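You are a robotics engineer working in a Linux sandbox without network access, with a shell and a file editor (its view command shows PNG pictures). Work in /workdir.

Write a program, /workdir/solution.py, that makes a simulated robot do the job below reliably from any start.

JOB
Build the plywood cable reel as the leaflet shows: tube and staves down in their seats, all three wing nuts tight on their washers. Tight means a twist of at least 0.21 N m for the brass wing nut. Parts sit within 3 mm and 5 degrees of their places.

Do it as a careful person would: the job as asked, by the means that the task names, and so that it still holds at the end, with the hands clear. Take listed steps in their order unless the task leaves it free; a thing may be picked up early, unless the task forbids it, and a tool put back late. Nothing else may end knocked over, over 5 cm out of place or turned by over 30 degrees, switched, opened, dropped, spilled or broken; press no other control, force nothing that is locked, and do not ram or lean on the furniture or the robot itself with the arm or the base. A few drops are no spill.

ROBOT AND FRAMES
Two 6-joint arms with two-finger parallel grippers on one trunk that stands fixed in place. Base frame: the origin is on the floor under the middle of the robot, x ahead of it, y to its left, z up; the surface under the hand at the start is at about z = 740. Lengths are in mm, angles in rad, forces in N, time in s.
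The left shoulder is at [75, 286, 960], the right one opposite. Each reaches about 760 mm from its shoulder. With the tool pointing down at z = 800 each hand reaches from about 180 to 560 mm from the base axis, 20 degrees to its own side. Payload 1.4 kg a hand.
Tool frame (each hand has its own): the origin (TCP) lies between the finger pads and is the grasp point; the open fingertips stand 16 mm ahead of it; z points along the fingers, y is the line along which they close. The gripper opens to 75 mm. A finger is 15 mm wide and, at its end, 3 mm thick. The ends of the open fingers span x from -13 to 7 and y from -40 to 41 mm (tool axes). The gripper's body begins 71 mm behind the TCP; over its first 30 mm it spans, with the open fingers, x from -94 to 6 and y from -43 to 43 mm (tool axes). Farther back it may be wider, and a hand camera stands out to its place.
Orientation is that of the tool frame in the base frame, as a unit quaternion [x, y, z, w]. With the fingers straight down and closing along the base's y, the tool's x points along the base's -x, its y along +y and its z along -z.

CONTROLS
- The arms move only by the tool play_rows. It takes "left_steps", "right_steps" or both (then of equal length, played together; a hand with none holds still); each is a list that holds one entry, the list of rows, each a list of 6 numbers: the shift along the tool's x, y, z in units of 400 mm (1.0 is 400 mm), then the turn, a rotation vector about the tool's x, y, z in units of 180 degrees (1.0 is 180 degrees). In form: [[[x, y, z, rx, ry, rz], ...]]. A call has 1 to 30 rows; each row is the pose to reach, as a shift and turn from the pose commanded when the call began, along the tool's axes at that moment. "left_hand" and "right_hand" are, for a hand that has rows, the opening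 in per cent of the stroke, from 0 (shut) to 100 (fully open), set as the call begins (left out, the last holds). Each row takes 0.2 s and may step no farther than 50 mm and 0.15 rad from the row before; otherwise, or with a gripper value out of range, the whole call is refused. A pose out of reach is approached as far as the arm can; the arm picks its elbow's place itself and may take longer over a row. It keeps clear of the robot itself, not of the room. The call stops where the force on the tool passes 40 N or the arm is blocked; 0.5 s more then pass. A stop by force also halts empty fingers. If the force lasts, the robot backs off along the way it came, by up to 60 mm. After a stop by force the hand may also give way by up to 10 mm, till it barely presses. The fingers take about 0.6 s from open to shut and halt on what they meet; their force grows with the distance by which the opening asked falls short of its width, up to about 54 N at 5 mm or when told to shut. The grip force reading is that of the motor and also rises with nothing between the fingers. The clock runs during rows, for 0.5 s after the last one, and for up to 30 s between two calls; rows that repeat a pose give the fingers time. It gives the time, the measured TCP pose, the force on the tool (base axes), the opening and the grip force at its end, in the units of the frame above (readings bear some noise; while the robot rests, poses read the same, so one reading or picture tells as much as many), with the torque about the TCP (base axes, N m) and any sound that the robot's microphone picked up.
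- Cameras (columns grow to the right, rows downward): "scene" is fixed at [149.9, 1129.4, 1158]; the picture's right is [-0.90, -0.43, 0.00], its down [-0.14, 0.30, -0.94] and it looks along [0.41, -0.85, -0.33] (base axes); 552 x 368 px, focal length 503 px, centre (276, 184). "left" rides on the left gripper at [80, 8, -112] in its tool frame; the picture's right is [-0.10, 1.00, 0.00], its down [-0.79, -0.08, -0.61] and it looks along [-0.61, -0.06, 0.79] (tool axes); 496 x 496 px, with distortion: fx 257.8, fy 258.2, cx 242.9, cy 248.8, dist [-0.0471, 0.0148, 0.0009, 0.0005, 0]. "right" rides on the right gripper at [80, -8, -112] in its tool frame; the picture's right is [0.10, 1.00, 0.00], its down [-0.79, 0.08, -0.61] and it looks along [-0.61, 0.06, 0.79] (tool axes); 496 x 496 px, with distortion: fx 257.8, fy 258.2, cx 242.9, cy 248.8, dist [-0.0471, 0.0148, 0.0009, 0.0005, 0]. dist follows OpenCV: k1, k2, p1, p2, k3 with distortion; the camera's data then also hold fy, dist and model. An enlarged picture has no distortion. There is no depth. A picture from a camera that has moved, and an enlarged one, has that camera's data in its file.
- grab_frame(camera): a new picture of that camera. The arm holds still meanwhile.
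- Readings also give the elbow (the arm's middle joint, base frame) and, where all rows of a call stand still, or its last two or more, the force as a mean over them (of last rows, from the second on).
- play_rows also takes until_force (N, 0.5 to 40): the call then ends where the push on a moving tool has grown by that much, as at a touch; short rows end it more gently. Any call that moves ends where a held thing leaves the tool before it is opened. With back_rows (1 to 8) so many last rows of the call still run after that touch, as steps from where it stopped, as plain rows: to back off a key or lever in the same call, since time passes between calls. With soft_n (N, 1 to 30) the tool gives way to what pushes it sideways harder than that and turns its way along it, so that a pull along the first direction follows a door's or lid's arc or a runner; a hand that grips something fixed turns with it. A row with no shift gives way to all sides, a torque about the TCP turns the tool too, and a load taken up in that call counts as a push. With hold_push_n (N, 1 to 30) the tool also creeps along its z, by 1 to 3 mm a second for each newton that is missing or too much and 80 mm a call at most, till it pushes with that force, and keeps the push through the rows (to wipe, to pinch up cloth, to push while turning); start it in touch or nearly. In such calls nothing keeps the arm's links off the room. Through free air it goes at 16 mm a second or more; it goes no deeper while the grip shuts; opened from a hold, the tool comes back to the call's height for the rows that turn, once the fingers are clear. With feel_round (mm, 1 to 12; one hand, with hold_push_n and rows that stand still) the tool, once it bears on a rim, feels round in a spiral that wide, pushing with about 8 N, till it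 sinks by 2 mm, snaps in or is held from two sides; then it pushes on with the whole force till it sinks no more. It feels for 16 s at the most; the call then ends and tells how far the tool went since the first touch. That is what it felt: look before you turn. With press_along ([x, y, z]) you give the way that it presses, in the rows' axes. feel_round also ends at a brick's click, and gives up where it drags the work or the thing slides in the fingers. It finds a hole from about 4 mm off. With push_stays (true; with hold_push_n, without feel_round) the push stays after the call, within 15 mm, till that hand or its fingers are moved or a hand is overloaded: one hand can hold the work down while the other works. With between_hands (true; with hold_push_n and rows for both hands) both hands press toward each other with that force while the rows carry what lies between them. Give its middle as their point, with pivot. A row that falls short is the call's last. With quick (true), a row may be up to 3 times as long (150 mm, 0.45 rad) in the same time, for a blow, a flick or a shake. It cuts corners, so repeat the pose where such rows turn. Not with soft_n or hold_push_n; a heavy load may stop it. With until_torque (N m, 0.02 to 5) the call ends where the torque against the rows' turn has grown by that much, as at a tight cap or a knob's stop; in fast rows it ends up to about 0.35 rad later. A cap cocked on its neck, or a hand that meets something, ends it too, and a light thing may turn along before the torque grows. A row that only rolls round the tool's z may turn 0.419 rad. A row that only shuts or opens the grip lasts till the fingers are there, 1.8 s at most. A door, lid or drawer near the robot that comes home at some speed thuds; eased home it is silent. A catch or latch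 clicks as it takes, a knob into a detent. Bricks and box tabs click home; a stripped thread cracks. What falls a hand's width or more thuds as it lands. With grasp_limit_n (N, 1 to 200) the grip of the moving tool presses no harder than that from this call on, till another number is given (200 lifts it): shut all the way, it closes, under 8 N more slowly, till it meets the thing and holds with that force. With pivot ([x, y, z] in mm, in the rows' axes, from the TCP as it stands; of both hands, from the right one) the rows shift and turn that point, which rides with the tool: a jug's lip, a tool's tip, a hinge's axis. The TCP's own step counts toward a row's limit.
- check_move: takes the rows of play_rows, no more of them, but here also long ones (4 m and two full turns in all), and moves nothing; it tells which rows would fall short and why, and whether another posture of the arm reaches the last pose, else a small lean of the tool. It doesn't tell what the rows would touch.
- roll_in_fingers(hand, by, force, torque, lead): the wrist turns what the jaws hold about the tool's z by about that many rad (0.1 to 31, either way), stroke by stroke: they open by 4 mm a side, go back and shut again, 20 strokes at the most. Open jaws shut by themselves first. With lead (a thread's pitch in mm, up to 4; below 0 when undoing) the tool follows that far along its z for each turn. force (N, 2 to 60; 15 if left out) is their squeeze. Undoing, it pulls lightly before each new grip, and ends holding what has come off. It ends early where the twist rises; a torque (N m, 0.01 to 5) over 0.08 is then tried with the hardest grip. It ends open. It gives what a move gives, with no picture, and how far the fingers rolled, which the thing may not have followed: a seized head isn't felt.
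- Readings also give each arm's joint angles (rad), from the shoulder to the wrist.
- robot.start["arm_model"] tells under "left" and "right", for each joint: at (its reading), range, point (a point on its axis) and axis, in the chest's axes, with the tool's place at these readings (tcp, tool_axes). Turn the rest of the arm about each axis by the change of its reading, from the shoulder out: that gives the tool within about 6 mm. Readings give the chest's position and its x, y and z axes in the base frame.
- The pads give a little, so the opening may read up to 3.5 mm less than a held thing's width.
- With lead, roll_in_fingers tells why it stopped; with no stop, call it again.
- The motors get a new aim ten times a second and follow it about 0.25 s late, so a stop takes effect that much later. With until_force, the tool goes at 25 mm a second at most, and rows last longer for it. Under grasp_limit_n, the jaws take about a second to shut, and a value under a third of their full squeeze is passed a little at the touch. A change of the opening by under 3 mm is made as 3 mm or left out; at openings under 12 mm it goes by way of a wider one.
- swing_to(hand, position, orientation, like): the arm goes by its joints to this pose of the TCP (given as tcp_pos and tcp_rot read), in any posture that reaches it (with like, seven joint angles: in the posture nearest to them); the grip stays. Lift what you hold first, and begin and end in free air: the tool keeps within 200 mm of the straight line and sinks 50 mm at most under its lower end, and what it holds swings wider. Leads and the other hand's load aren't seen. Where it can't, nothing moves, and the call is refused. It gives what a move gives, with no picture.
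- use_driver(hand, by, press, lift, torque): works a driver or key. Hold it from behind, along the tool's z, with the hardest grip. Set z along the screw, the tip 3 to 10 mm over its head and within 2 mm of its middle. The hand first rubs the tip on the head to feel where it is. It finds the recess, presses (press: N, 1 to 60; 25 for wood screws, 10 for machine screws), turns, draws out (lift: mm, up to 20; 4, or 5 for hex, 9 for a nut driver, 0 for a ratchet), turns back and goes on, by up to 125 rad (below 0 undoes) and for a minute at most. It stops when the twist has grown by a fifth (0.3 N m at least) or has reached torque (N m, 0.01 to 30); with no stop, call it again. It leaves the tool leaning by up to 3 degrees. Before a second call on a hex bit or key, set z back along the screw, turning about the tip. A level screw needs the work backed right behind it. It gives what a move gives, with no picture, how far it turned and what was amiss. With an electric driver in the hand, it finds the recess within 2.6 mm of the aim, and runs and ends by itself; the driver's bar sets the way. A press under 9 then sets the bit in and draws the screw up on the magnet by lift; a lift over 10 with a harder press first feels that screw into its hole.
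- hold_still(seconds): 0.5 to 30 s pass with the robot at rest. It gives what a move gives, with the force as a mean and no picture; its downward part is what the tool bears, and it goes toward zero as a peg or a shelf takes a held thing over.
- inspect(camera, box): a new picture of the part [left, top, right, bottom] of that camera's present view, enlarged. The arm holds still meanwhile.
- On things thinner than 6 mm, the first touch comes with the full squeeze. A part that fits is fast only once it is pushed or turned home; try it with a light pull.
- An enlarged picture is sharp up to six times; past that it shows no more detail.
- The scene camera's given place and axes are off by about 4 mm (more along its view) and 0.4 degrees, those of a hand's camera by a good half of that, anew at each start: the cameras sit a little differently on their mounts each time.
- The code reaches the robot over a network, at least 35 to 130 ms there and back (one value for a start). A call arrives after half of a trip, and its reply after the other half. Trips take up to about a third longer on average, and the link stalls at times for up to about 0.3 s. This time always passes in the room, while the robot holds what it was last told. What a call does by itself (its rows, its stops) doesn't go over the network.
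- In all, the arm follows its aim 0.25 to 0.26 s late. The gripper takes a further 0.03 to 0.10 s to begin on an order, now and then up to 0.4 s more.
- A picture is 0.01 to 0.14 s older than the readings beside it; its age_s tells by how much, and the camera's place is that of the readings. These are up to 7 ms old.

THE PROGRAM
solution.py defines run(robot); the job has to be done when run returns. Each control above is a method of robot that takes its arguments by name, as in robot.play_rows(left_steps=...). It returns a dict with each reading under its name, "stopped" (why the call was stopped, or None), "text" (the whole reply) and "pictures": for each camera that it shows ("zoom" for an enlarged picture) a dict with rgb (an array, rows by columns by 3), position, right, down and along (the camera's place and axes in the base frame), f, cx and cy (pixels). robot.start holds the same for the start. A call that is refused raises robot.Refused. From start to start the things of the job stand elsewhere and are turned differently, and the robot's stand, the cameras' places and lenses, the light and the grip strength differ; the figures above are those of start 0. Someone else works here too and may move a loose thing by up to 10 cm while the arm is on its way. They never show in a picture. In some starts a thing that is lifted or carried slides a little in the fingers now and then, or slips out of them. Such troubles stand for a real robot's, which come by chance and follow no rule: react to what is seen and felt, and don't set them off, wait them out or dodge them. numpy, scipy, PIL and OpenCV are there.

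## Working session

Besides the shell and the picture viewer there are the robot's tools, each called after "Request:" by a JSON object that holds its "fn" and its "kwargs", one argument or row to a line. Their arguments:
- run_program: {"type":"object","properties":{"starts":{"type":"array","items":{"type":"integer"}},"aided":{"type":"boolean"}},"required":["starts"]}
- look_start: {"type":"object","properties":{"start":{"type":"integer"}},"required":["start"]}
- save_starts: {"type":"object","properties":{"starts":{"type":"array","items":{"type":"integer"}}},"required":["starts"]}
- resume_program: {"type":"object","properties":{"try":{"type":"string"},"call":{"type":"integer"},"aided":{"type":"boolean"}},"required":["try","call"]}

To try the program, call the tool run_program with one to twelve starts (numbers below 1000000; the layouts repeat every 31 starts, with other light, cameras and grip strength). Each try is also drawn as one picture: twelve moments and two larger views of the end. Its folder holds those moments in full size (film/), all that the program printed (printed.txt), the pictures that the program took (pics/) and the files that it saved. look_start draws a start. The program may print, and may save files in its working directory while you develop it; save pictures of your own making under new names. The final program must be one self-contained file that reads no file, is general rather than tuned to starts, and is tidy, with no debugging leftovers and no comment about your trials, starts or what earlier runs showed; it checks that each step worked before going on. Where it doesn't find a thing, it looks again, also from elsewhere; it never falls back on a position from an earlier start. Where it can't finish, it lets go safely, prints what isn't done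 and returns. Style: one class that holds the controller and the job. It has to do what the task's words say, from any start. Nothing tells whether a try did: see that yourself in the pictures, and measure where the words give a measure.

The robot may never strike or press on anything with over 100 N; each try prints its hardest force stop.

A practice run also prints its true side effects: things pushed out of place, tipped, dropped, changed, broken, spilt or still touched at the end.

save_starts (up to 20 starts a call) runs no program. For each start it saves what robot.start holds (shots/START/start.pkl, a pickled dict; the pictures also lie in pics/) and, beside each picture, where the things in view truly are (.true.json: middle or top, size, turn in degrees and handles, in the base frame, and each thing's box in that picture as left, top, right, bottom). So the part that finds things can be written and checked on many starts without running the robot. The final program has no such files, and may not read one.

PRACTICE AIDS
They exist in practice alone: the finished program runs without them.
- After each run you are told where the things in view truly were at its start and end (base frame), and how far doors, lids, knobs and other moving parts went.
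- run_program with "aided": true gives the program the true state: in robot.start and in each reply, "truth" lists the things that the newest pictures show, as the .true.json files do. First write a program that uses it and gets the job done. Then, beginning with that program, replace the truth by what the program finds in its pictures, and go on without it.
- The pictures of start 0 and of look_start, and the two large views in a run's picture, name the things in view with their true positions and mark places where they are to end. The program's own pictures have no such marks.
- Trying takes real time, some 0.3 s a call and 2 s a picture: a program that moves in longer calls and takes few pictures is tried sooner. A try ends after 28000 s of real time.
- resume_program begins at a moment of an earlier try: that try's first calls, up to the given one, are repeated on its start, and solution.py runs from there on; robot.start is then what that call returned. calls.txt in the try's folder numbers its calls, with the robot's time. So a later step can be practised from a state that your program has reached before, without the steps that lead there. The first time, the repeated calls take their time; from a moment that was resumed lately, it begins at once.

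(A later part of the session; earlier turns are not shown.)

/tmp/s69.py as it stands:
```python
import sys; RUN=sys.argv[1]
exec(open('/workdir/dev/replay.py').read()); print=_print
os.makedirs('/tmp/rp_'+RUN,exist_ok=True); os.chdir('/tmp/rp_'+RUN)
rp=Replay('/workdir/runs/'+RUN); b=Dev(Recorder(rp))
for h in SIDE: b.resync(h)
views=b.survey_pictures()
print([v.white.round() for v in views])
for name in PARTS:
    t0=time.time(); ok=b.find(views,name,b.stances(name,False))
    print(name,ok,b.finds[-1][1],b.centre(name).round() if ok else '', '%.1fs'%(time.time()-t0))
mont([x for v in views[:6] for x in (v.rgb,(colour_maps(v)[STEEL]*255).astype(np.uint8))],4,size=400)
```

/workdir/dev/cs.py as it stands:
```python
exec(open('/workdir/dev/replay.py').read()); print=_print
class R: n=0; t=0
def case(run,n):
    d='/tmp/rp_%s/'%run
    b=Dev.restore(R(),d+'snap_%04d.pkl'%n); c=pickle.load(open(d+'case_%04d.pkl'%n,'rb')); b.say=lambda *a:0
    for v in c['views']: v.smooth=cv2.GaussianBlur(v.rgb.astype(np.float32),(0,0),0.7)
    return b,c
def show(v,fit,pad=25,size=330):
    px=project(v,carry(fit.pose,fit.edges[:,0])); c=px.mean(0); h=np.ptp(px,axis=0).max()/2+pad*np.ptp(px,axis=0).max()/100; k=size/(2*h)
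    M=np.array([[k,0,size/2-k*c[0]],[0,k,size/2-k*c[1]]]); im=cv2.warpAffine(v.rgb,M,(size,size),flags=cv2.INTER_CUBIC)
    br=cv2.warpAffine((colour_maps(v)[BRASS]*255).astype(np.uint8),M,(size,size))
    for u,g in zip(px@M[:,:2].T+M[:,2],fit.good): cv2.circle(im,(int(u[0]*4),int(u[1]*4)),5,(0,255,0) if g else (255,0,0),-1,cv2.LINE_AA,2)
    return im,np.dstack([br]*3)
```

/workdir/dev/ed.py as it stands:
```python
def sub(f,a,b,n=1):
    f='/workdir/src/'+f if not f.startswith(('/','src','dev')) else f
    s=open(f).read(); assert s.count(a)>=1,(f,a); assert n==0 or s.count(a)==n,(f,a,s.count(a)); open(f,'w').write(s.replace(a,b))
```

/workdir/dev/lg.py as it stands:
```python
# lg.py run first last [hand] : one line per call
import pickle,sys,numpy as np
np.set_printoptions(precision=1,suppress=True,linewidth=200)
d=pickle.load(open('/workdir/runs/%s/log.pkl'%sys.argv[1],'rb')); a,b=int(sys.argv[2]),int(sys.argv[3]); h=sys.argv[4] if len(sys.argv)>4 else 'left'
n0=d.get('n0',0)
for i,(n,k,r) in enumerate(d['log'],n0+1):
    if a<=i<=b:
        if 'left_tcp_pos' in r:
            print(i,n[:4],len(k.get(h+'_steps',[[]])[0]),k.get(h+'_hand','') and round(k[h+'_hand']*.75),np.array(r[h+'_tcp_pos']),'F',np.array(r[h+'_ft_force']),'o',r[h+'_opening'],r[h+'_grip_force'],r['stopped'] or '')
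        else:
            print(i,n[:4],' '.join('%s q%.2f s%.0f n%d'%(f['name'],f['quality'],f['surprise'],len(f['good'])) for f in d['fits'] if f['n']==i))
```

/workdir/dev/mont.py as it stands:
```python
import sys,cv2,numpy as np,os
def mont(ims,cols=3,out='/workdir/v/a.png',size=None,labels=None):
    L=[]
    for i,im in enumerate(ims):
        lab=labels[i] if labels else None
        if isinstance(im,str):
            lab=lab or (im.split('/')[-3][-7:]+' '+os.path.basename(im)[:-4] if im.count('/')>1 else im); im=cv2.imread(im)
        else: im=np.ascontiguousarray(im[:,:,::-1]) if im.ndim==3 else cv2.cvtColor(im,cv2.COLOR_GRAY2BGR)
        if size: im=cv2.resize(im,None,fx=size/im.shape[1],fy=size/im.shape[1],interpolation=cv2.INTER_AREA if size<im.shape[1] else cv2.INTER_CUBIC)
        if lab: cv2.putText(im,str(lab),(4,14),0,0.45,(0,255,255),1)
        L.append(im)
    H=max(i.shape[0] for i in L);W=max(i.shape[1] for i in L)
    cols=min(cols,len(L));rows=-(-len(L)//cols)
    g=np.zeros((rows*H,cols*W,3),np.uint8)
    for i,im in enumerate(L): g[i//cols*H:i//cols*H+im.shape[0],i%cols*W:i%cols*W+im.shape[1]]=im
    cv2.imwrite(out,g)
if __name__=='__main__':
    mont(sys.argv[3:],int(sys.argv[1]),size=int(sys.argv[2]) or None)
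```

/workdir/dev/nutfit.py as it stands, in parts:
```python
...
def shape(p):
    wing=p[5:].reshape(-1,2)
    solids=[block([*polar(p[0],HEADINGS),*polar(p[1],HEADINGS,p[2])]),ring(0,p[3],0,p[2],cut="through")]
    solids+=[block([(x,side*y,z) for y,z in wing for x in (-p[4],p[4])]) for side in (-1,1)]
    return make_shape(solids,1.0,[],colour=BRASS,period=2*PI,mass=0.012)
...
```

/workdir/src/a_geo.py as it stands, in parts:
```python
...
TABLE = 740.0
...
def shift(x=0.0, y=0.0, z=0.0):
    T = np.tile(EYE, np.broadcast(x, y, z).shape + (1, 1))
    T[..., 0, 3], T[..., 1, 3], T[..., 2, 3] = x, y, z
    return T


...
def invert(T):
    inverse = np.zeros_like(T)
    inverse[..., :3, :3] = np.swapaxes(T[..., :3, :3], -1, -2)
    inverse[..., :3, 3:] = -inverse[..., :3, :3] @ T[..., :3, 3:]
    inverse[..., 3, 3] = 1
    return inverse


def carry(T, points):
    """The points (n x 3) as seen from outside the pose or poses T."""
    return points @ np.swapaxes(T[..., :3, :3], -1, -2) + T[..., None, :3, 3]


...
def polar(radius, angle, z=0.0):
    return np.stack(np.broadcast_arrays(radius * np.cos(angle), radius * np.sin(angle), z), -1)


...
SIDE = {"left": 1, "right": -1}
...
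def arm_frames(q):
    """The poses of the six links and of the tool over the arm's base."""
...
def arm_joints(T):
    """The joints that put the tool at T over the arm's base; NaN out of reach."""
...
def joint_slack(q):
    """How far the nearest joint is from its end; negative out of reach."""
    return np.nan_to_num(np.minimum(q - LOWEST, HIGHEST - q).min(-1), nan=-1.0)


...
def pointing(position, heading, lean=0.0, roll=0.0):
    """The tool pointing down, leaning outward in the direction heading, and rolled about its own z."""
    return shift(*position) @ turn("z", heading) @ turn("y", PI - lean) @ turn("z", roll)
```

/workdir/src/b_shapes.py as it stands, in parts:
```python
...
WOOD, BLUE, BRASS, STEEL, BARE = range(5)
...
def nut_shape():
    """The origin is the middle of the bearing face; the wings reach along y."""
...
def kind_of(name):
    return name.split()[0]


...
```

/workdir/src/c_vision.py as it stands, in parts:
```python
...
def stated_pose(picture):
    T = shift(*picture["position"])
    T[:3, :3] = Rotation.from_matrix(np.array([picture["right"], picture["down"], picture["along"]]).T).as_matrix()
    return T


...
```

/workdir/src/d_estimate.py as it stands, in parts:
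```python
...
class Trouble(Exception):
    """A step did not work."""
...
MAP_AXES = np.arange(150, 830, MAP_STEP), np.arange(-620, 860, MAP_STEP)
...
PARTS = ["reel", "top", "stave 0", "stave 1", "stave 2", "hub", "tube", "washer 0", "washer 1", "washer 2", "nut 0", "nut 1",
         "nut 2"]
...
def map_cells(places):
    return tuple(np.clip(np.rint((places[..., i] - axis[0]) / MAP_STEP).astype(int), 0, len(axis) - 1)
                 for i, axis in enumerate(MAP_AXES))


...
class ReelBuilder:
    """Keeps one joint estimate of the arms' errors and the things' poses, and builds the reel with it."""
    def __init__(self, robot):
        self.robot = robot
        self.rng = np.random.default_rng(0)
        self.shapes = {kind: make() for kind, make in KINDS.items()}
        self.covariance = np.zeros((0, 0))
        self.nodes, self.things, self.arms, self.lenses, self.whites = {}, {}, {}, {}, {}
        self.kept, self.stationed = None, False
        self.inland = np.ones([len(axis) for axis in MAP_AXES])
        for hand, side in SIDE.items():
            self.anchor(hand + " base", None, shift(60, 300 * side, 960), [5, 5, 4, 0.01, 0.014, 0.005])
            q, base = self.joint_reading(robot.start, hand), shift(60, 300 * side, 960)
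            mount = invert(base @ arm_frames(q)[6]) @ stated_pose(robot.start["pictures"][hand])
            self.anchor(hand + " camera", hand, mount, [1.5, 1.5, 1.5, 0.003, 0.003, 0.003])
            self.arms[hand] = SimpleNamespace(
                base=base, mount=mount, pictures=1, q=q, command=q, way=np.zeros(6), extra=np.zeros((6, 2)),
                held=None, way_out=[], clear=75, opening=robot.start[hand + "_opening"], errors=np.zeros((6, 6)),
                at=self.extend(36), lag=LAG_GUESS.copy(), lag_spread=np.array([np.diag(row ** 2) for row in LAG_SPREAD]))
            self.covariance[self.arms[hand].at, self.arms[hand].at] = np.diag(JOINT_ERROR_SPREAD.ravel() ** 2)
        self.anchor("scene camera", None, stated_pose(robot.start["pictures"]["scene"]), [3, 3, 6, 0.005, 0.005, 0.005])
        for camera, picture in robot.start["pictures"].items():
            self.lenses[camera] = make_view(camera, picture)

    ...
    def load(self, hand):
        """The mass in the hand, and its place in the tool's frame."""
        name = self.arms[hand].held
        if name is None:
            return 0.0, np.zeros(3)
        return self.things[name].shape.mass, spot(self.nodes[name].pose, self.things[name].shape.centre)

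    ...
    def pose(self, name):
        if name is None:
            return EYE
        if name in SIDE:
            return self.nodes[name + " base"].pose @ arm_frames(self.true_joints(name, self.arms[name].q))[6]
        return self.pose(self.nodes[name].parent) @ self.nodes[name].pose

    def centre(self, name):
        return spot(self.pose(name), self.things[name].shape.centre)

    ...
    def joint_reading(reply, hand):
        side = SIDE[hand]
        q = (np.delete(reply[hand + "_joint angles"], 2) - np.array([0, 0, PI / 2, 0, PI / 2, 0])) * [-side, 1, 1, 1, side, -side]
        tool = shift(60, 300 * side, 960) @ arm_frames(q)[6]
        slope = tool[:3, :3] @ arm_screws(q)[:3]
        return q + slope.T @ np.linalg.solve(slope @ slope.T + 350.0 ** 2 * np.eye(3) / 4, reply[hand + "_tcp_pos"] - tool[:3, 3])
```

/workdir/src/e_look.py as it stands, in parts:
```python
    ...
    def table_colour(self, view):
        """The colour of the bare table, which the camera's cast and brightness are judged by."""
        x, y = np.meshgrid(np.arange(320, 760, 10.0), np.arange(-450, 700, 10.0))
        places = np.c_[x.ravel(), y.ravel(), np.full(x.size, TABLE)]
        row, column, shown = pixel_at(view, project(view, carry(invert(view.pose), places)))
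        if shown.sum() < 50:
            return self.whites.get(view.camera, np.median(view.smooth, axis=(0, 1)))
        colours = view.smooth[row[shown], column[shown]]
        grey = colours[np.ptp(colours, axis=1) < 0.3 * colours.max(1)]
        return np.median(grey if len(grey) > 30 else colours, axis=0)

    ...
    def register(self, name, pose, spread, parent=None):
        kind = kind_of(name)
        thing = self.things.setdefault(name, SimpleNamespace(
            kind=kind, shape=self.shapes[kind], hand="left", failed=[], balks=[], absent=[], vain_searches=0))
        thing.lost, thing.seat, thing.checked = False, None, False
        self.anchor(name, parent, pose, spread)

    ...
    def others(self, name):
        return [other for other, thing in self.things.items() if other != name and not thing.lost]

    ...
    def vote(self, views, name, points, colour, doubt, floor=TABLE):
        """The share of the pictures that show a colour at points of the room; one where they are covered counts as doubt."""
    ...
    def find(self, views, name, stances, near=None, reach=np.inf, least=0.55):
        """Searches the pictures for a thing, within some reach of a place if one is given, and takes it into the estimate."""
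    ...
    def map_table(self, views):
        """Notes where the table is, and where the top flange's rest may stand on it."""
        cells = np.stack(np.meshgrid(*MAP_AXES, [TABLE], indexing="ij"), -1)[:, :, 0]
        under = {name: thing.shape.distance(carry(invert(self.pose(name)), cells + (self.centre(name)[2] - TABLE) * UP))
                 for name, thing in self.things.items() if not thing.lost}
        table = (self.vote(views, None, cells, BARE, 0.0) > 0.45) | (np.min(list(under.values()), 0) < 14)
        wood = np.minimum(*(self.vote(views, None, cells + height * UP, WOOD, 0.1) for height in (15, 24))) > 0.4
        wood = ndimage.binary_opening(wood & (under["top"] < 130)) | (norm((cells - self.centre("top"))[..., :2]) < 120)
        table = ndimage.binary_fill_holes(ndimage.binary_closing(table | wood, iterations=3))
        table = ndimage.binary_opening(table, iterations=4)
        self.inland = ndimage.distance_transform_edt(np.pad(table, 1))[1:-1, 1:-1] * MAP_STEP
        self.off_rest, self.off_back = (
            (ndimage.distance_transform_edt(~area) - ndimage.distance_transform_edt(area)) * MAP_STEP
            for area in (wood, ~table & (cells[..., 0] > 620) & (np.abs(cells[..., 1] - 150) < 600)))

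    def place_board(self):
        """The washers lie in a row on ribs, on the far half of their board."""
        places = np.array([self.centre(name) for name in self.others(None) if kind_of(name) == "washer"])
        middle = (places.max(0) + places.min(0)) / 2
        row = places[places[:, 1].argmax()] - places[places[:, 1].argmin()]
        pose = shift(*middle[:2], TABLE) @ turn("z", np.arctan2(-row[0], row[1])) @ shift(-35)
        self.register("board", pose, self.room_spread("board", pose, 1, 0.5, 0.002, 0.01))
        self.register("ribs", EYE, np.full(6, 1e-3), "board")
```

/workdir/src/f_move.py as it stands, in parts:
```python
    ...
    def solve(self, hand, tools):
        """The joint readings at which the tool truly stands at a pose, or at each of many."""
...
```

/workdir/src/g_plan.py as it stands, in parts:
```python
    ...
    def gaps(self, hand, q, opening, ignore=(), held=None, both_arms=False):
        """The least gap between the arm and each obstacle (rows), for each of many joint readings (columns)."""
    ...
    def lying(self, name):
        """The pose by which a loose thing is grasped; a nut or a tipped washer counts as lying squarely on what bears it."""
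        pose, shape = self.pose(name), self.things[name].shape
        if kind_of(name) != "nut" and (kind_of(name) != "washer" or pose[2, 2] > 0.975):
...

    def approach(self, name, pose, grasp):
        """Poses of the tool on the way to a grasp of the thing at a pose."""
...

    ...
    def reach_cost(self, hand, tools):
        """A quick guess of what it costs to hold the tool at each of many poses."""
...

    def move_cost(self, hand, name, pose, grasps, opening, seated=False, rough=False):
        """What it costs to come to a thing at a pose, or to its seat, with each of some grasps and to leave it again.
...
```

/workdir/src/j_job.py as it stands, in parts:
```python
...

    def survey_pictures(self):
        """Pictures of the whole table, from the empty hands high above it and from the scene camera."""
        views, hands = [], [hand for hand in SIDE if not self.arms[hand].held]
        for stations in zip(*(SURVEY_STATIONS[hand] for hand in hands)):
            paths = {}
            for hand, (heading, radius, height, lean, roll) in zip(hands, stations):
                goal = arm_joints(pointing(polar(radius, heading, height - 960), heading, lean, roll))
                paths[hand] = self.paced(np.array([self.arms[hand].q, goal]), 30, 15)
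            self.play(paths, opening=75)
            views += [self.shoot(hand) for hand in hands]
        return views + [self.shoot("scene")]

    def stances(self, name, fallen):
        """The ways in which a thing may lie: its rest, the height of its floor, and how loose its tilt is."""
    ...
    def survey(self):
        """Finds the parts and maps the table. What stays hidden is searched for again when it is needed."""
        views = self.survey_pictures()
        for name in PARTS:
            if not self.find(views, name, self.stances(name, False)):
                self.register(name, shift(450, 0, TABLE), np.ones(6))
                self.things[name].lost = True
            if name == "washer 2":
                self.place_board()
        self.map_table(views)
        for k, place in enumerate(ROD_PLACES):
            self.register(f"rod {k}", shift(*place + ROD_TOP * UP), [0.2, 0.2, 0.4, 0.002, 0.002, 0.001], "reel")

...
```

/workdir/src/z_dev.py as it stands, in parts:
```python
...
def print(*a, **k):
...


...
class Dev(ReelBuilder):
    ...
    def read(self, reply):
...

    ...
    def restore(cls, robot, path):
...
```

Request:
{"fn": "save_starts", "kwargs": {
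  "starts": [260,261,262,263,264,265,266,267,268,269,270,271,272,273,274,275,276,277,278,69]
}}

```text
shots/260: start.pkl, pics/000_scene.true.json, pics/000_right.true.json, pics/000_left.true.json
shots/261: start.pkl, pics/000_scene.true.json, pics/000_right.true.json, pics/000_left.true.json
shots/262: start.pkl, pics/000_scene.true.json, pics/000_right.true.json, pics/000_left.true.json
shots/263: start.pkl, pics/000_scene.true.json, pics/000_right.true.json, pics/000_left.true.json
shots/264: start.pkl, pics/000_scene.true.json, pics/000_right.true.json, pics/000_left.true.json
shots/265: start.pkl, pics/000_scene.true.json, pics/000_right.true.json, pics/000_left.true.json
shots/266: start.pkl, pics/000_scene.true.json, pics/000_right.true.json, pics/000_left.true.json
shots/267: start.pkl, pics/000_scene.true.json, pics/000_right.true.json, pics/000_left.true.json
shots/268: start.pkl, pics/000_scene.true.json, pics/000_right.true.json, pics/000_left.true.json
shots/269: start.pkl, pics/000_scene.true.json, pics/000_right.true.json, pics/000_left.true.json
shots/270: start.pkl, pics/000_scene.true.json, pics/000_right.true.json, pics/000_left.true.json
shots/271: start.pkl, pics/000_scene.true.json, pics/000_right.true.json, pics/000_left.true.json
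shots/272: start.pkl, pics/000_scene.true.json, pics/000_right.true.json, pics/000_left.true.json
shots/273: start.pkl, pics/000_scene.true.json, pics/000_right.true.json, pics/000_left.true.json
shots/274: start.pkl, pics/000_scene.true.json, pics/000_right.true.json, pics/000_left.true.json
shots/275: start.pkl, pics/000_scene.true.json, pics/000_right.true.json, pics/000_left.true.json
shots/276: start.pkl, pics/000_scene.true.json, pics/000_right.true.json, pics/000_left.true.json
shots/277: start.pkl, pics/000_scene.true.json, pics/000_right.true.json, pics/000_left.true.json
shots/278: start.pkl, pics/000_scene.true.json, pics/000_right.true.json, pics/000_left.true.json
shots/69: start.pkl, pics/000_scene.true.json, pics/000_right.true.json, pics/000_left.true.json
```

```bash
cd /tmp; cat > /tmp/c3.py <<'EOF'
import glob,cv2,numpy as np,os
R=[];N=[]
for s in sorted(map(int,os.listdir('/workdir/shots'))):
    for cam in ('left','right','scene'):
        im=cv2.imread(f'/workdir/shots/{s}/pics/000_{cam}.png')[:,:,::-1].astype(np.float32)
        g=np.median(im[420:480,200:300].reshape(-1,3),0) if cam!='scene' else np.median(im[200:360,5:90].reshape(-1,3),0)
        gr=im.mean(2); a=cv2.GaussianBlur(gr,(0,0),1); b=cv2.GaussianBlur(gr,(0,0),2)
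        e=lambda x:np.percentile(np.hypot(cv2.Sobel(x,cv2.CV_32F,1,0),cv2.Sobel(x,cv2.CV_32F,0,1)),99)
        R.append([g[0]/g[1],g[2]/g[1],g[1]/(1 if cam!='scene' else 1.6),e(a)/e(b),np.median(np.abs(gr-a)),(im.max(2)>250).mean()]); N.append((s,cam))
R=np.array(R); np.set_printoptions(precision=2,suppress=True)
print(np.percentile(R,[0,2,10,50,90,98,100],axis=0).T)
m=np.median(R,0); d=np.percentile(np.abs(R-m),80,axis=0)
for n,r in zip(N,R):
    if (np.abs(r-m)/d)[:5].max()>2.6: print(n,r)
EOF
python3 /tmp/c3.py
```

```text
[[  0.75   0.94   0.96   1.01   1.06   1.1    1.16]
 [  0.88   0.9    0.93   0.98   1.03   1.05   1.16]
 [ 32.5   36.95  41.    51.    62.    71.   125.62]
 [  1.38   1.44   1.51   1.67   1.77   1.85   2.07]
 [  0.41   0.46   0.57   0.93   1.38   1.61   1.79]
 [  0.     0.     0.     0.     0.02   0.06   0.13]]
(3, 'scene') [  1.05   0.96 125.62   1.7    1.     0.04]
(12, 'scene') [ 1.    1.03 38.12  2.07  1.67  0.01]
(69, 'right') [ 0.75  1.16 51.    1.46  0.88  0.  ]
(224, 'right') [ 1.16  0.92 49.    1.68  0.69  0.  ]
(252, 'scene') [ 1.08  0.94 96.88  1.6   1.03  0.  ]
(254, 'scene') [ 1.05  0.95 80.    1.53  0.79  0.03]
```

```bash
cd /workdir; cat > /tmp/e3.py <<'EOF'
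exec(open('/workdir/dev/ed.py').read())
sub('e_look.py','''        """The colour of the bare table, which the camera's cast and brightness are judged by."""
''','''        """The colour of the bare table, which the camera's cast and brightness are judged by. It is as grey as the gripper."""
''')
sub('e_look.py','''        grey = colours[np.ptp(colours, axis=1) < 0.3 * colours.max(1)]
''','''        tints = colours / np.median(np.vstack([view.smooth[view.hidden], colours]), axis=0)
        grey = colours[np.ptp(tints, axis=1) < 0.3 * tints.max(1)]
''')
sub('e_look.py','''        places = np.array([self.centre(name) for name in self.others(None) if kind_of(name) == "washer"])
''','''        places = np.array([self.centre(name) for name in self.others(None) if kind_of(name) == "washer"])
        if len(places) < 2:
            return
''')
sub('j_job.py','def survey_pictures(self):','def survey_pictures(self, sway=0.0):')
sub('j_job.py','''                goal = arm_joints(pointing(polar(radius, heading, height - 960), heading, lean, roll))
''','''                goal = arm_joints(pointing(polar(radius, heading + sway, height - 960), heading + sway, lean, roll))
''')
sub('j_job.py','''        """Finds the parts and maps the table. What stays hidden is searched for again when it is needed."""
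        views = self.survey_pictures()
        for name in PARTS:
            if not self.find(views, name, self.stances(name, False)):
                self.register(name, shift(450, 0, TABLE), np.ones(6))
                self.things[name].lost = True
            if name == "washer 2":
                self.place_board()
''','''        """Finds the parts, if need be from more places, and maps the table. What stays hidden is searched for later."""
        views = []
        for sway in (0.0, -0.15, 0.15):
            views += self.survey_pictures(sway)
            for name in PARTS:
                if name not in self.others(None) and not self.find(views, name, self.stances(name, False)):
                    self.register(name, shift(450, 0, TABLE), np.ones(6))
                    self.things[name].lost = True
                if name == "washer 2":
                    self.place_board()
            if not any(thing.lost for thing in self.things.values()):
                break
        if self.things["top"].lost:
            raise Trouble("the top flange is nowhere to be seen")
''')
sub('d_estimate.py','''        self.inland = np.ones([len(axis) for axis in MAP_AXES])
''','''        self.inland = self.off_rest = self.off_back = np.full([len(axis) for axis in MAP_AXES], 100.0)
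''')
EOF
python3 /tmp/e3.py; cd /tmp; OMP_NUM_THREADS=1 python3 /tmp/s69.py 038_start69; cat > /tmp/d73.py <<'EOF'
exec(open('/workdir/dev/cs.py').read())
b=Dev.restore(R(),'/workdir/runs/038_start73/snap_0155.pkl'); b.say=lambda *a:0
name='stave 2'; th=b.things[name]; G=th.shape.grasps; P=np.array([g.pose for g in G]); pose=b.lying(name)
print(b.centre(name), b.arms['right'].errors[0], b.nodes['right base'].pose[:3,3])
for h in ['right']:
    c=b.reach_cost(h,pose@P)
    for i in np.where(np.isfinite(c))[0]:
        tools=np.stack(b.approach(name,pose,P[i][None]),1); q=b.solve(h,tools)
        print(i,round(c[i],1),np.degrees(np.arccos(-tools[0,-1,2,2])).round(),tools[0,-1,:3,3].round(),joint_slack(q)[0],b.move_cost(h,name,pose,P[i][None],G[i].opening), b.gaps(h,q[0,-1:],G[i].opening,[name]).min() if np.isfinite(q).all() else '')
EOF
OMP_NUM_THREADS=1 python3 /tmp/d73.py; sed -n 95,187p /workdir/src/a_geo.py
```

```text
[array([77., 79., 81.], dtype=float32), array([ 68.,  90., 101.], dtype=float32), array([83., 85., 87.], dtype=float32), array([59., 78., 89.], dtype=float32), array([78., 81., 83.], dtype=float32), array([64., 84., 95.], dtype=float32), array([80., 83., 85.], dtype=float32), array([64., 84., 95.], dtype=float32), array([75., 77., 80.], dtype=float32), array([ 68.,  90., 102.], dtype=float32), array([79., 81., 83.], dtype=float32), array([64., 84., 95.], dtype=float32), array([93., 90., 89.], dtype=float32)]
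reel True 0.88 [492. 187. 746.] 2.3s
top True 0.98 [436. 559. 771.] 0.5s
stave 0 True 0.88 [ 476. -273.  803.] 1.2s
stave 1 True 0.84 [ 598. -275.  803.] 1.2s
stave 2 True 0.91 [ 334. -239.  803.] 1.1s
hub True 0.84 [618. -94. 742.] 0.4s
tube True 0.74 [698. 239. 808.] 1.3s
washer 0 True 0.99 [406. -20. 757.] 0.3s
washer 1 True 1.0 [413. -63. 757.] 0.3s
washer 2 True 1.0 [ 419. -107.  757.] 0.3s
nut 0 True 0.8 [316. 194. 747.] 0.4s
nut 1 True 0.82 [ 264. -129.  746.] 0.4s
nut 2 True 0.81 [300. 129. 747.] 0.4s
[ 731.28 -209.36  803.25] [-0.01  0.01 -0.01 -0.02  0.04 -0.01] [  57.6  -300.85  956.98]
7 0.1 72.0 [ 748. -162.  859.] [0.68 0.56 0.46] [inf] -10.877320627339536
23 1.0 72.0 [ 738. -171.  859.] [0.53 0.43 0.34] [inf] -10.877320627339536

def segment_distance(points, start, end):
    share = np.clip(dot(points - start, end - start) / (dot(end - start, end - start) + 1e-9), 0, 1)
    return norm(points - start - share[..., None] * (end - start))


def wrap(angle, period=2 * PI):
    return (angle + period / 2) % period - period / 2


# ---------------------------------------------------------------- the arm
# Joints: base yaw, shoulder, elbow, wrist pitch, wrist yaw, roll; signed so that both arms share one model.

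SIDE = {"left": 1, "right": -1}
LOWEST = np.array([-2.0, -1.536, -1.12, -1.536, -1.536, -2.059])
HIGHEST = np.array([2.0, 2.059, 1.483, 1.536, 1.536, 2.059])
STIFFNESS = np.array([80.0, 80.0, 80.0, 10.0, 10.0, 10.0])
JOINT_AXES = "zyyyzx"
LINKS = [shift(), shift(20), shift(0, 0, 264), shift(245, 0, 60), shift(74), shift()]
FLANGE_TO_TOOL = shift(166.3, 0, -44) @ turn("y", PI / 2)
LINK_MASSES = [0.15, 1.3, 1.0, 0.45, 0.4, 0.6]
LINK_CENTRES = np.array([[0, 0, -10], [0, 0, 132], [125, 0, 53], [55, 0, 16], [1, 0, 0], [71, 0, -4.0]])


def arm_frames(q):
    """The poses of the six links and of the tool over the arm's base."""
    frames, T = [], EYE
    for i in range(6):
        T = T @ LINKS[i] @ turn(JOINT_AXES[i], q[..., i])
        frames.append(T)
    return frames + [T @ FLANGE_TO_TOOL]


def arm_screws(q):
    """The twist of the tool, in its own axes, for a unit turn of each joint (6 x 6)."""
    frames = arm_frames(q)
    seen = invert(frames[6]) @ np.array(frames[:6])
    axes = np.array([T[:3, "xyz".index(a)] for T, a in zip(seen, JOINT_AXES)])
    return np.vstack([np.cross(seen[:, :3, 3], axes).T, axes.T])


def arm_joints(T):
    """The joints that put the tool at T over the arm's base; NaN out of reach."""
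    wrist = T[..., :3, 3] - 166.3 * T[..., :3, 2] - 44 * T[..., :3, 0]
    base = np.arctan2(wrist[..., 1], wrist[..., 0])
    T = turn("z", -base) @ T
    yaw = np.arcsin(np.clip(T[..., 1, 2], -1, 1))
    pitch = wrap(np.arctan2(-T[..., 2, 2], T[..., 0, 2]) - PI / 3) + PI / 3
    out = np.hypot(wrist[..., 0], wrist[..., 1]) - 20 - 74 * np.cos(pitch)
    height = wrist[..., 2] + 74 * np.sin(pitch)
    span = np.hypot(out, height)
    cosine = (264 ** 2 + span ** 2 - 245 ** 2 - 60 ** 2) / (2 * 264 * span)
    shoulder = np.arctan2(out, height) - np.arccos(np.where(np.abs(cosine) < 1, cosine, np.nan))
    forearm = np.arctan2(264 * np.cos(shoulder) - height, out - 264 * np.sin(shoulder)) + np.arctan2(60, 245)
    T = turn("z", -yaw) @ turn("y", -pitch) @ T
    roll = np.arctan2(T[..., 1, 0], -T[..., 2, 0])
    return np.stack([base, shoulder, wrap(forearm - shoulder), wrap(pitch - forearm), yaw, roll], -1)


def subdivided(start, end, pace):
    """The fewest even rows from one set of joints to another that keep within pace times a row's limits."""
    for count in range(1, 200):
        rows = np.linspace(start, end, count + 1)
        tools = arm_frames(rows)[6]
        steps = untwist(invert(tools[:-1]) @ tools[1:])
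        if max(norm(steps[:, :3]).max() / 48, norm(steps[:, 3:]).max() / 0.146) < pace:
            break
    return rows[1:]


def joint_slack(q):
    """How far the nearest joint is from its end; negative out of reach."""
    return np.nan_to_num(np.minimum(q - LOWEST, HIGHEST - q).min(-1), nan=-1.0)


def weight_torques(q, mass=0.0, centre=np.zeros(3)):
    """The joint torques (N m) that the arm's own weight exerts, and those of a mass at a point of the tool."""
    frames = arm_frames(q)
    places = [spot(T, c) for T, c in zip(frames, LINK_CENTRES)]
    load = spot(frames[6], centre)
    own, carried = [], []
    for i, name in enumerate(JOINT_AXES):
        origin, lever = frames[i][..., :3, 3], np.cross(frames[i][..., :3, "xyz".index(name)], UP) * 9.81e-3
        own.append(sum(m * dot(p - origin, lever) for m, p in zip(LINK_MASSES[i:], places[i:])))
        carried.append(mass * dot(load - origin, lever))
    return np.stack(own, -1), np.stack(carried, -1)


def pointing(position, heading, lean=0.0, roll=0.0):
    """The tool pointing down, leaning outward in the direction heading, and rolled about its own z."""
    return shift(*position) @ turn("z", heading) @ turn("y", PI - lean) @ turn("z", roll)
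```

```bash
cd /tmp; cat > /tmp/d73b.py <<'EOF'
exec(open('/workdir/dev/cs.py').read())
ims=[];L=[]
for r in ['73','71','70','93','63','65']:
    b=Dev.restore(R(),'/workdir/runs/038_start%s/snap_0021.pkl'%r); b.say=lambda *a:0
    im=np.dstack([(b.off_back<0)*200,(b.inland>0)*120,(b.off_rest<0)*200]).astype(np.uint8)
    for n in b.others(None):
        c=map_cells(carry(b.pose(n),b.things[n].shape.outline)); im[c]=255
    ims.append(cv2.resize(im[::-1,::-1],None,fx=2,fy=2,interpolation=cv2.INTER_NEAREST)); L.append(r)
mont(ims,2,labels=L)
b=Dev.restore(R(),'/workdir/runs/038_start73/snap_0155.pkl'); b.say=lambda *a:0
name='stave 2'; th=b.things[name]; G=th.shape.grasps; P=np.array([g.pose for g in G]); pose=b.lying(name)
q=b.solve('right',pose@P[[7,23]]); print(b.gaps('right',q,G[7].opening,[name]).T[:,:6])
EOF
OMP_NUM_THREADS=1 python3 /tmp/d73b.py
```

```text
[[399.35 420.76 144.16  55.99 628.91 -10.88]
 [410.69 431.73 148.4   56.04 640.54 -10.88]]
```

View /workdir/v/a.png

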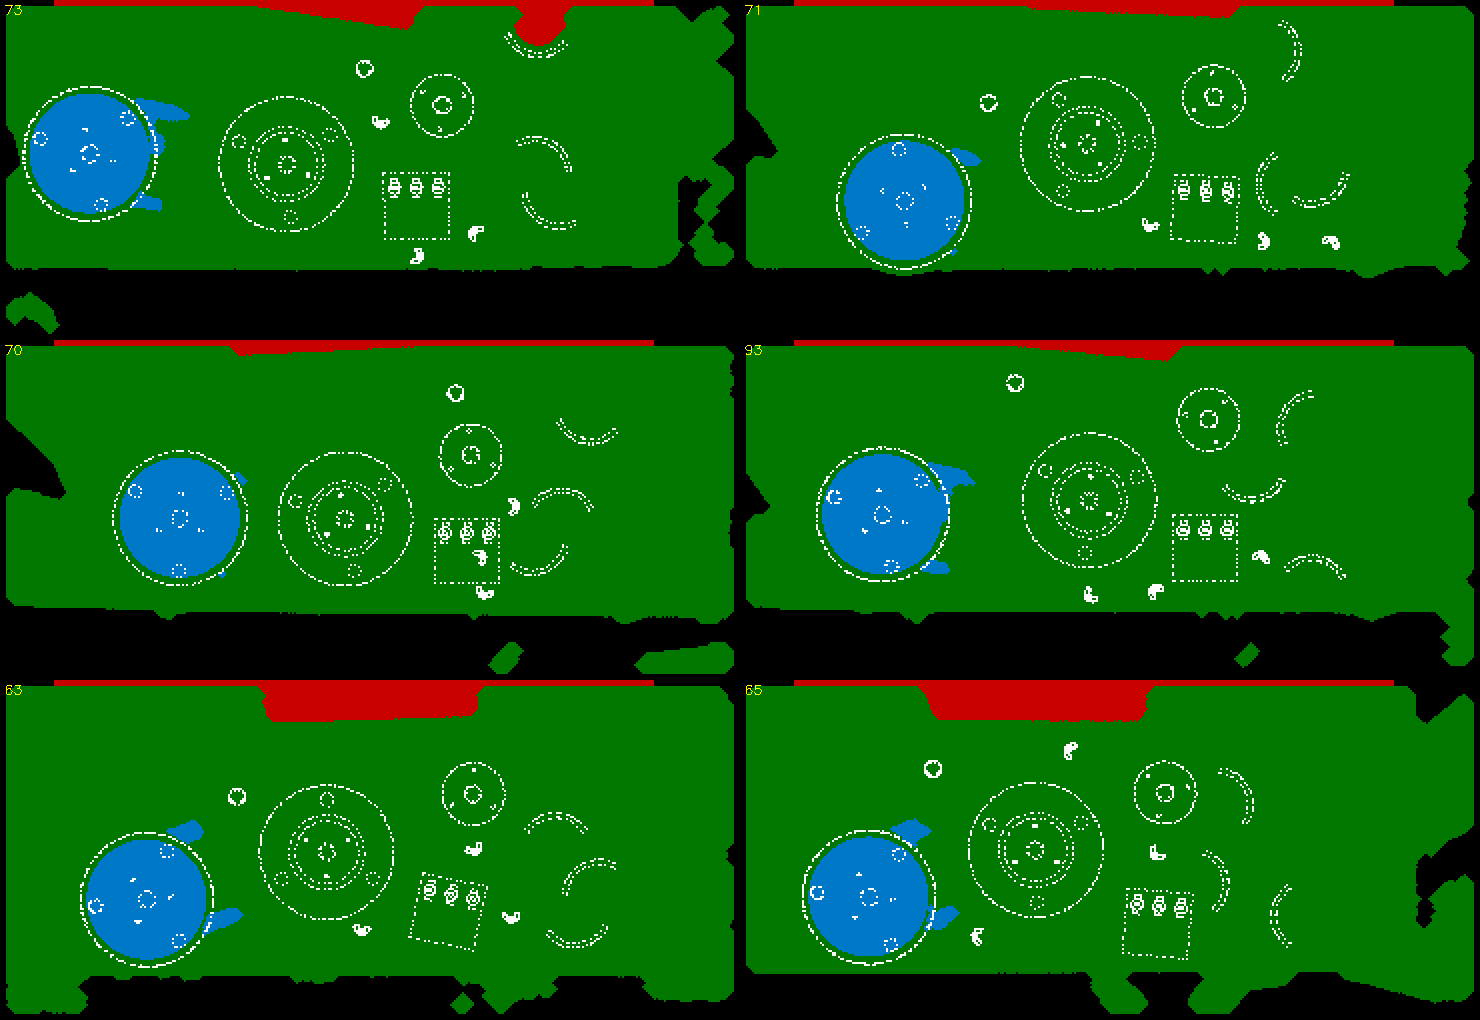

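```bash
cd /workdir; cat > /tmp/e4.py <<'EOF'
exec(open('/workdir/dev/ed.py').read())
sub('e_look.py','''        """Notes where the table is, and where the top flange's rest may stand on it."""
''','''        """Notes where the table is, also close behind what hides it, and where the top flange's rest may stand on it."""
''')
sub('e_look.py','''        table = (self.vote(views, None, cells, BARE, 0.0) > 0.45) | (np.min(list(under.values()), 0) < 14)
''','''        covered = [distance < (50 if kind_of(name) == "stave" else 14) for name, distance in under.items()]
        table = (self.vote(views, None, cells, BARE, 0.0) > 0.45) | np.any(covered, 0)
''')
EOF
python3 /tmp/e4.py; grep -v "twist\|stroke" runs/038_start70/steps.txt | sed -n '/END washer/,$p' | tail -n +8 | cut -c1-250 | grep -v "washer"; echo; grep -v "twist\|stroke" runs/038_start93/steps.txt | sed -n '/plan top/,/plan nut/p' | cut -c1-130
```

```text
[327 447s] plan nut 2 r4/40 r2/20 l1/4
!!    TEXT 339 right hand out of reach, approached as far as the arm can: row 1 (row 1: the arm can't take that pose from this posture; short by 0.0 mm and 0.07 rad)
!! the jaws missed the nut 2
[340 475s] RECOVER
[342 478s] plan nut 2 r4/44 r2/20 l1/4
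!!    TEXT 351 right hand out of reach, approached as far as the arm can: row 1 (row 1: the arm can't take that pose from this posture; short by 0.0 mm and 0.07 rad)
!! the jaws missed the nut 2
[352 494s] RECOVER
[354 497s] plan nut 2 r4/48 r2/20 l1/4
!!    TEXT 364 right hand out of reach, approached as far as the arm can: row 1 (row 1: the arm can't take that pose from this posture; short by 0.0 mm and 0.07 rad)
!! the jaws missed the nut 2
[365 514s] RECOVER
[367 517s] plan nut 2 r12/48 r2/20 l1/4
[373 534s] plan nut 2 r226/43 r2/20 l1/4
[384 554s] find nut 2 0.83 [ 383. -231.  749.] 113
[384 554s] plan nut 2 r2/20 l1/4
[393 569s] plan nut 2 r226/17 l1/4
[399 583s] plan nut 2 l1/5
[408 604s] plan nut 2 l226/1
[415 613s] nut 2 lowered 4.92
[417 619s] nut 2 started -5.26
[501 765s] END nut 2 done
[501 765s] plan nut 0 r2/22 l1/5
[504 776s] plan nut 0 r2/21 l1/5
[514 791s] plan nut 0 r226/17 l1/5
[520 805s] plan nut 0 l1/5
[530 826s] plan nut 0 l226/1
[541 839s] nut 0 lowered 2.22
[543 844s] nut 0 started -5.65
[624 987s] END nut 0 done
[624 987s] plan nut 1 r2/23 l1/6
[633 1006s] plan nut 1 r226/18 l1/6
!! the nut 1 doesn't look right in the fingers
[640 1021s] plan nut 1 l1/6
[651 1043s] plan nut 1 l226/2
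[658 1054s] nut 1 lowered 5.12
[660 1060s] nut 1 started -5.48
[747 1210s] END nut 1 done
[747 1210s] RECOVER
[748 1214s] RECOVER
!! the reel is built and its nuts are tight

[183 285s] plan top l111/2
[192 303s] plan top l120/2
!! the top has left the fingers
[204 314s] RECOVER
[210 323s] find top 0.92 [426. 225. 878.] 0
[212 323s] top seated True [ 0.71  0.56 -0.03 -0.12  0.08 -0.19] 0.31
[212 323s] END top done
[212 323s] plan hub r6/18 l6/4
[222 344s] plan hub r216/16 l5/4
[230 357s] plan hub l5/4
!! the hub is not where it was
[233 367s] RECOVER
[238 379s] find hub 0.89 [656. -47. 741.] 0
[238 379s] plan hub r158/20 l126/4
[247 392s] plan hub r216/15 l125/4
[257 407s] plan hub l125/4
[268 428s] plan hub l216/2
[280 440s] hub lowered 9.08
[281 442s] hub pressed -0.82
[285 446s] hub seated True [ 0.59 -0.34 -0.84  0.    0.01  0.22] -0.83
[285 446s] END hub done
[285 446s] plan washer 1 l3/15
[294 460s] plan washer 1 l288/7
[307 474s] washer 1 lowered 6.07
[308 475s] washer 1 pressed 7.26
[312 479s] washer 1 seated True [-0.1   0.66 -0.06 -0.03 -0.03 -0.  ] -0.05
[312 479s] END washer 1 done
[312 479s] plan washer 2 l3/15
[320 493s] plan washer 2 l288/7
[333 504s] washer 2 touched 1.44
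[333 504s] washer 2 lowered 1.03
[342 510s] washer 2 touched 1.26
[342 510s] washer 2 lowered 1.09
[354 518s] washer 2 touched 1.59
[354 518s] washer 2 lowered 1.13
[365 526s] washer 2 touched 1.28
[365 526s] washer 2 lowered 1.02
[371 530s] washer 2 touched 1.52
[371 530s] washer 2 lowered 1.14
!! the washer 2 doesn't go in
[372 532s] RECOVER
[373 534s] plan washer 2 l288/14
[387 545s] washer 2 touched 1.58
[387 545s] washer 2 lowered 1.21
[391 549s] washer 2 lowered 5.44
[392 550s] washer 2 pressed 7.25
[396 553s] washer 2 seated True [-1.07  0.72 -0.44 -0.05 -0.25  0.  ] -0.39
[396 553s] END washer 2 done
[396 553s] plan washer 0 l4/16
[405 569s] plan washer 0 l288/7
[415 580s] washer 0 lowered 5.74
[416 581s] washer 0 pressed 6.51
[420 584s] washer 0 seated True [-0.12 -0.1  -0.3   0.01 -0.04 -0.  ] -0.3
[420 584s] END washer 0 done
[420 584s] plan nut 2 l2/20 l1/4
```

```bash
cd /workdir; python3 dev/lg.py 038_start70 328 342 right | cut -c1-200; cat dev/pv.py | head -20; python3 dev/pv.py 038_start70 330 4 330 333 336 338 345 350 363 369
```

```text
328 play 0  [ 260.7 -441.4  999.5] F [ 0.7 -0.5 -0.4] o 29.2 0.1 
329 play 30 47 [ 335.  -113.2  817.3] F [ 0.5 -0.5  1.7] o 47.2 0.0 
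330 play 3 47 [ 329.6 -103.9  813.6] F [ 0.2 -0.6  3.1] o 47.2 0.0 
331 insp nut 2 q0.95 s3 n96
332 play 9  [333.2 -98.6 771. ] F [1.7 0.1 3.4] o 47.2 0.0 
333 play 2  [333.4 -99.6 770.9] F [0.4 1.1 1.2] o 47.2 0.1 
334 play 2  [333.4 -99.2 770.6] F [1.5 0.4 1.9] o 47.2 0.2 
335 play 2  [331.8 -99.7 769.8] F [ 1.8 -0.1  0. ] o 47.2 0.0 
336 play 5  [ 330.7 -101.   766.2] F [-4.7 -4.1 11.3] o 47.2 0.0 
337 insp nut 2 q0.98 s3 n102
338 play 1 0.0 [337.2 -95.  767. ] F [-2.6 -1.8  8.9] o 0.8 0.9 
339 play 1 47 [338.7 -94.6 768.7] F [-0.3 -0.2  0.6] o 47.2 0.0 
340 swin 0  [338.5 -94.8 768.8] F [-2.1 -1.3 -0.9] o 47.2 0.0 
341 play 1 47 [338.5 -94.5 769.2] F [-2.1 -1.3 -2.4] o 47.2 0.0 
342 play 9  [ 328. -103.  813.] F [-0.9  1.6 -3. ] o 47.2 0.1 
# pv.py run size cols n1 n2 ... : pictures of calls with fitted edges
import glob,sys,pickle,cv2,numpy as np
sys.path.insert(0,'/workdir/dev')
from mont import mont
run='/workdir/runs/'+sys.argv[1]; d=pickle.load(open(run+'/log.pkl','rb')); n0=d.get('n0',0)
f=[x for x in sorted(glob.glob(run+'/pics/*.png'),key=lambda f:int(f.split('/')[-1].split('_')[0])) if '/000_' not in x]
shots=[i for i,(n,k,r) in enumerate(d['log'],n0+1) for _ in r.get('pictures',{})]
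f=f[len(f)-len(shots):]; ims=[];labs=[]
for a in sys.argv[4:]:
    n=int(a.strip('r')); 
    if n not in shots: n=min(shots,key=lambda s:abs(s-n))
    im=cv2.imread(f[shots.index(n)])[:,:,::-1].copy(); lab=str(n)
    for x in d['fits']:
        if x['n']==n and 'r' not in a:
            lab+=' %s %.2f'%(x['name'][:2],x['quality'])
            for u,g in zip(x['px'],x['good']): cv2.circle(im,(int(u[0]*4),int(u[1]*4)),4,(0,255,0) if g else (255,0,0),-1,cv2.LINE_AA,2)
    ims.append(im);labs.append(lab)
mont(ims,int(sys.argv[3]),size=int(sys.argv[2]),labels=labs)
```

```bash
cd /workdir; python3 dev/pv.py 038_start70 330 4 331 337 343 349 356 362 368 372; python3 - <<'EOF'
import pickle,numpy as np
np.set_printoptions(precision=3,suppress=True)
d=pickle.load(open('/workdir/runs/038_start70/log.pkl','rb'))
for i in range(333,341):
    n,k,r=d['log'][i]
    if 'state' in r: print(i+1,n,r['state']['right'][0],r['state']['right'][1],r['right_ft_torque'])
EOF
```

```text
334 play_rows [ 0.744  0.433  0.675  0.368  0.018 -1.996] [ 0.744  0.435  0.663  0.375  0.018 -1.984] [-0.04, 0.04, -0.04]
335 play_rows [ 0.744  0.433  0.675  0.378  0.019 -1.996] [ 0.746  0.434  0.668  0.374  0.018 -1.984] [0.01, 0.0, -0.03]
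336 play_rows [ 0.745  0.494  0.663  0.376  0.02  -1.984] [ 0.745  0.45   0.659  0.385  0.019 -1.984] [0.21, -0.05, 0.08]
338 play_rows [ 0.745  0.494  0.663  0.376  0.02  -1.984] [ 0.748  0.459  0.648  0.361  0.011 -1.984] [0.01, 0.03, -0.01]
339 play_rows [ 0.745  0.494  0.663  0.376  0.02  -1.984] [ 0.749  0.454  0.647  0.361  0.007 -1.986] [-0.01, 0.01, 0.02]
340 swing_to [ 0.749  0.454  0.647  0.361  0.007 -1.986] [ 0.749  0.454  0.646  0.363  0.007 -1.986] [0.06, -0.02, -0.01]
341 play_rows [ 0.75   0.442  0.636  0.365  0.003 -1.986] [ 0.749  0.453  0.645  0.365  0.007 -1.986] [0.05, -0.02, 0.04]
```

View /workdir/v/a.png

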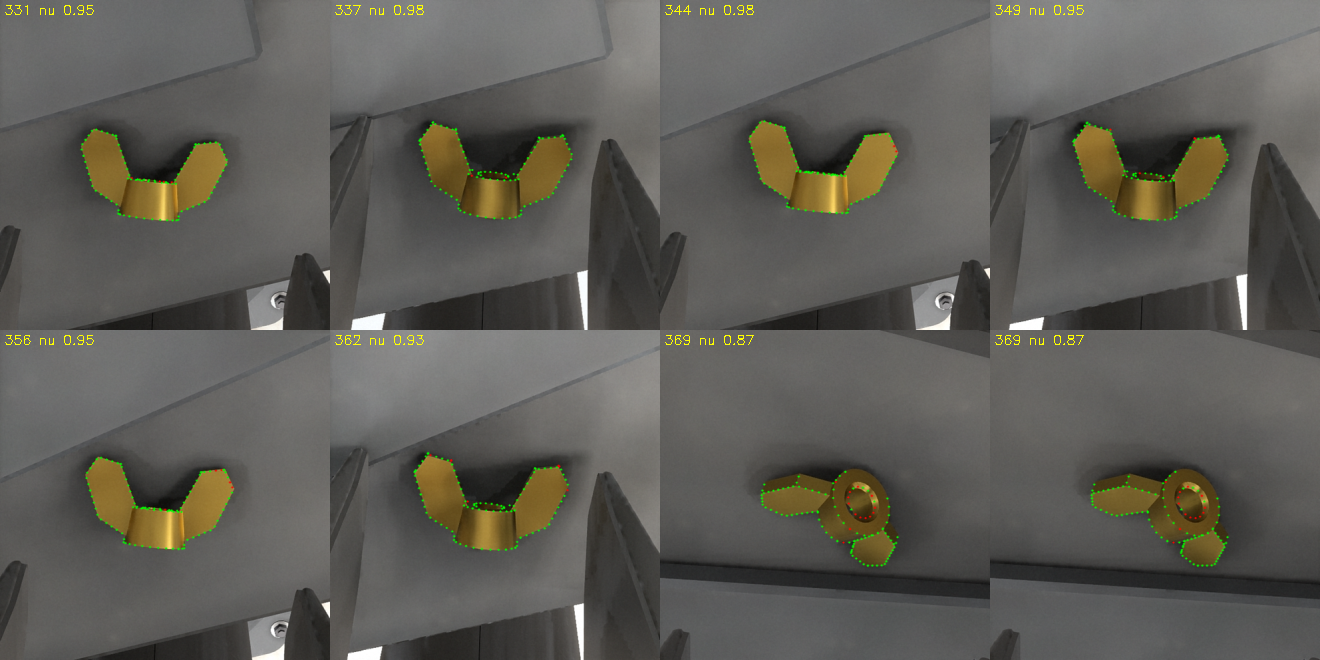

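```bash
cd /workdir; python3 dev/lg.py 038_start93 193 205 left | cut -c1-170; cat > /tmp/h1.py <<'EOF'
exec(open('/workdir/dev/replay.py').read()); print=_print
sh=nut_shape()
for r in sorted(glob.glob('/workdir/runs/03[78]_start*')):
    d=pickle.load(open(r+'/log.pkl','rb')); o=[]
    for f in d['fits']:
        n=f['n']
        if f['name'].startswith('nut') and f['camera'] in SIDE and n<len(d['log']) and d['log'][n][1].get(f['camera']+'_hand')==0 and f['quality']>0.5:
            h=f['camera']; pic=d['start']['pictures'][h]; q=ReelBuilder.joint_reading(d['start'],h)
            mount=invert(shift(60,300*SIDE[h],960)@arm_frames(q)[6])@stated_pose(pic)
            tool=f['cam']@invert(mount); nut=f['cam']@f['pose']
            low=carry(nut,sh.outline)[:,2].min(); tip=carry(tool,np.array([[6,0,16.],[-5.6,0,16]]))[:,2].min()
            if low<800 or nut[2,2]>0.9 and low<885: o.append('%.1f%s'%(tip-low,'' if d['log'][n][2][h+'_opening']>5 else '!'))
    print(r[-7:],' '.join(o))
EOF
python3 /tmp/h1.py
```

```text
193 play 13  [424.6 220.8 953.1] F [ 7.1 -1.8 -1.5] o 22.8 0.1 
194 insp top q0.93 s0 n122
195 insp top q0.93 s0 n122
196 play 6  [425.8 220.  927.3] F [ 5.8 -1.8 -2.2] o 22.8 0.0 
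197 insp top q0.93 s0 n122
198 insp reel q0.93 s0 n29 top q0.92 s2 n277
199 play 2  [426.2 219.9 926.4] F [ 0.6  1.  -5.8] o 22.8 0.0 
200 play 2  [426.2 220.1 926.4] F [-0.6  0.2 -4.4] o 22.8 0.1 
201 insp top q0.93 s0 n122
202 insp reel q0.96 s0 n27 top q0.89 s2 n276
203 play 6  [427.4 220.2 916.9] F [-3.9  0.7 -1. ] o 35.0 0.0 
204 insp top q0.25 s10 n138
205 play 1 4 [427.6 220.2 916.6] F [ 2.5 -1.7  2.5] o 4.1 0.0 
start62 -0.1 -0.4 -0.3 -0.3 -0.4 -0.3 0.9 0.8 0.0
start64 -1.8 -2.0 -1.4 -1.7 -1.6 -1.8 -2.0
start66 -0.6 -1.2 -0.7 -0.9 -1.4 -0.6 -0.9
start68 2.5 2.6 0.8 0.9 0.7 2.3 0.7
start63 0.3 1.6 0.4 1.6 0.8 1.6
start65 -0.6 -0.4 -2.2 -1.3 -2.1 -0.3 -2.0
start69 
start70 3.5! 3.0! 2.7! -3.8 -2.0 -4.3 -1.9 -3.4 -1.8
start71 -0.7 0.7 -0.8 -0.4 0.8 -0.5 0.6
start72 2.7 0.7 2.6 0.8 2.8 2.9 0.7
start73 
start93 -1.1 -2.1 -0.6 3.1 -0.3 2.7 3.1 -0.7
```

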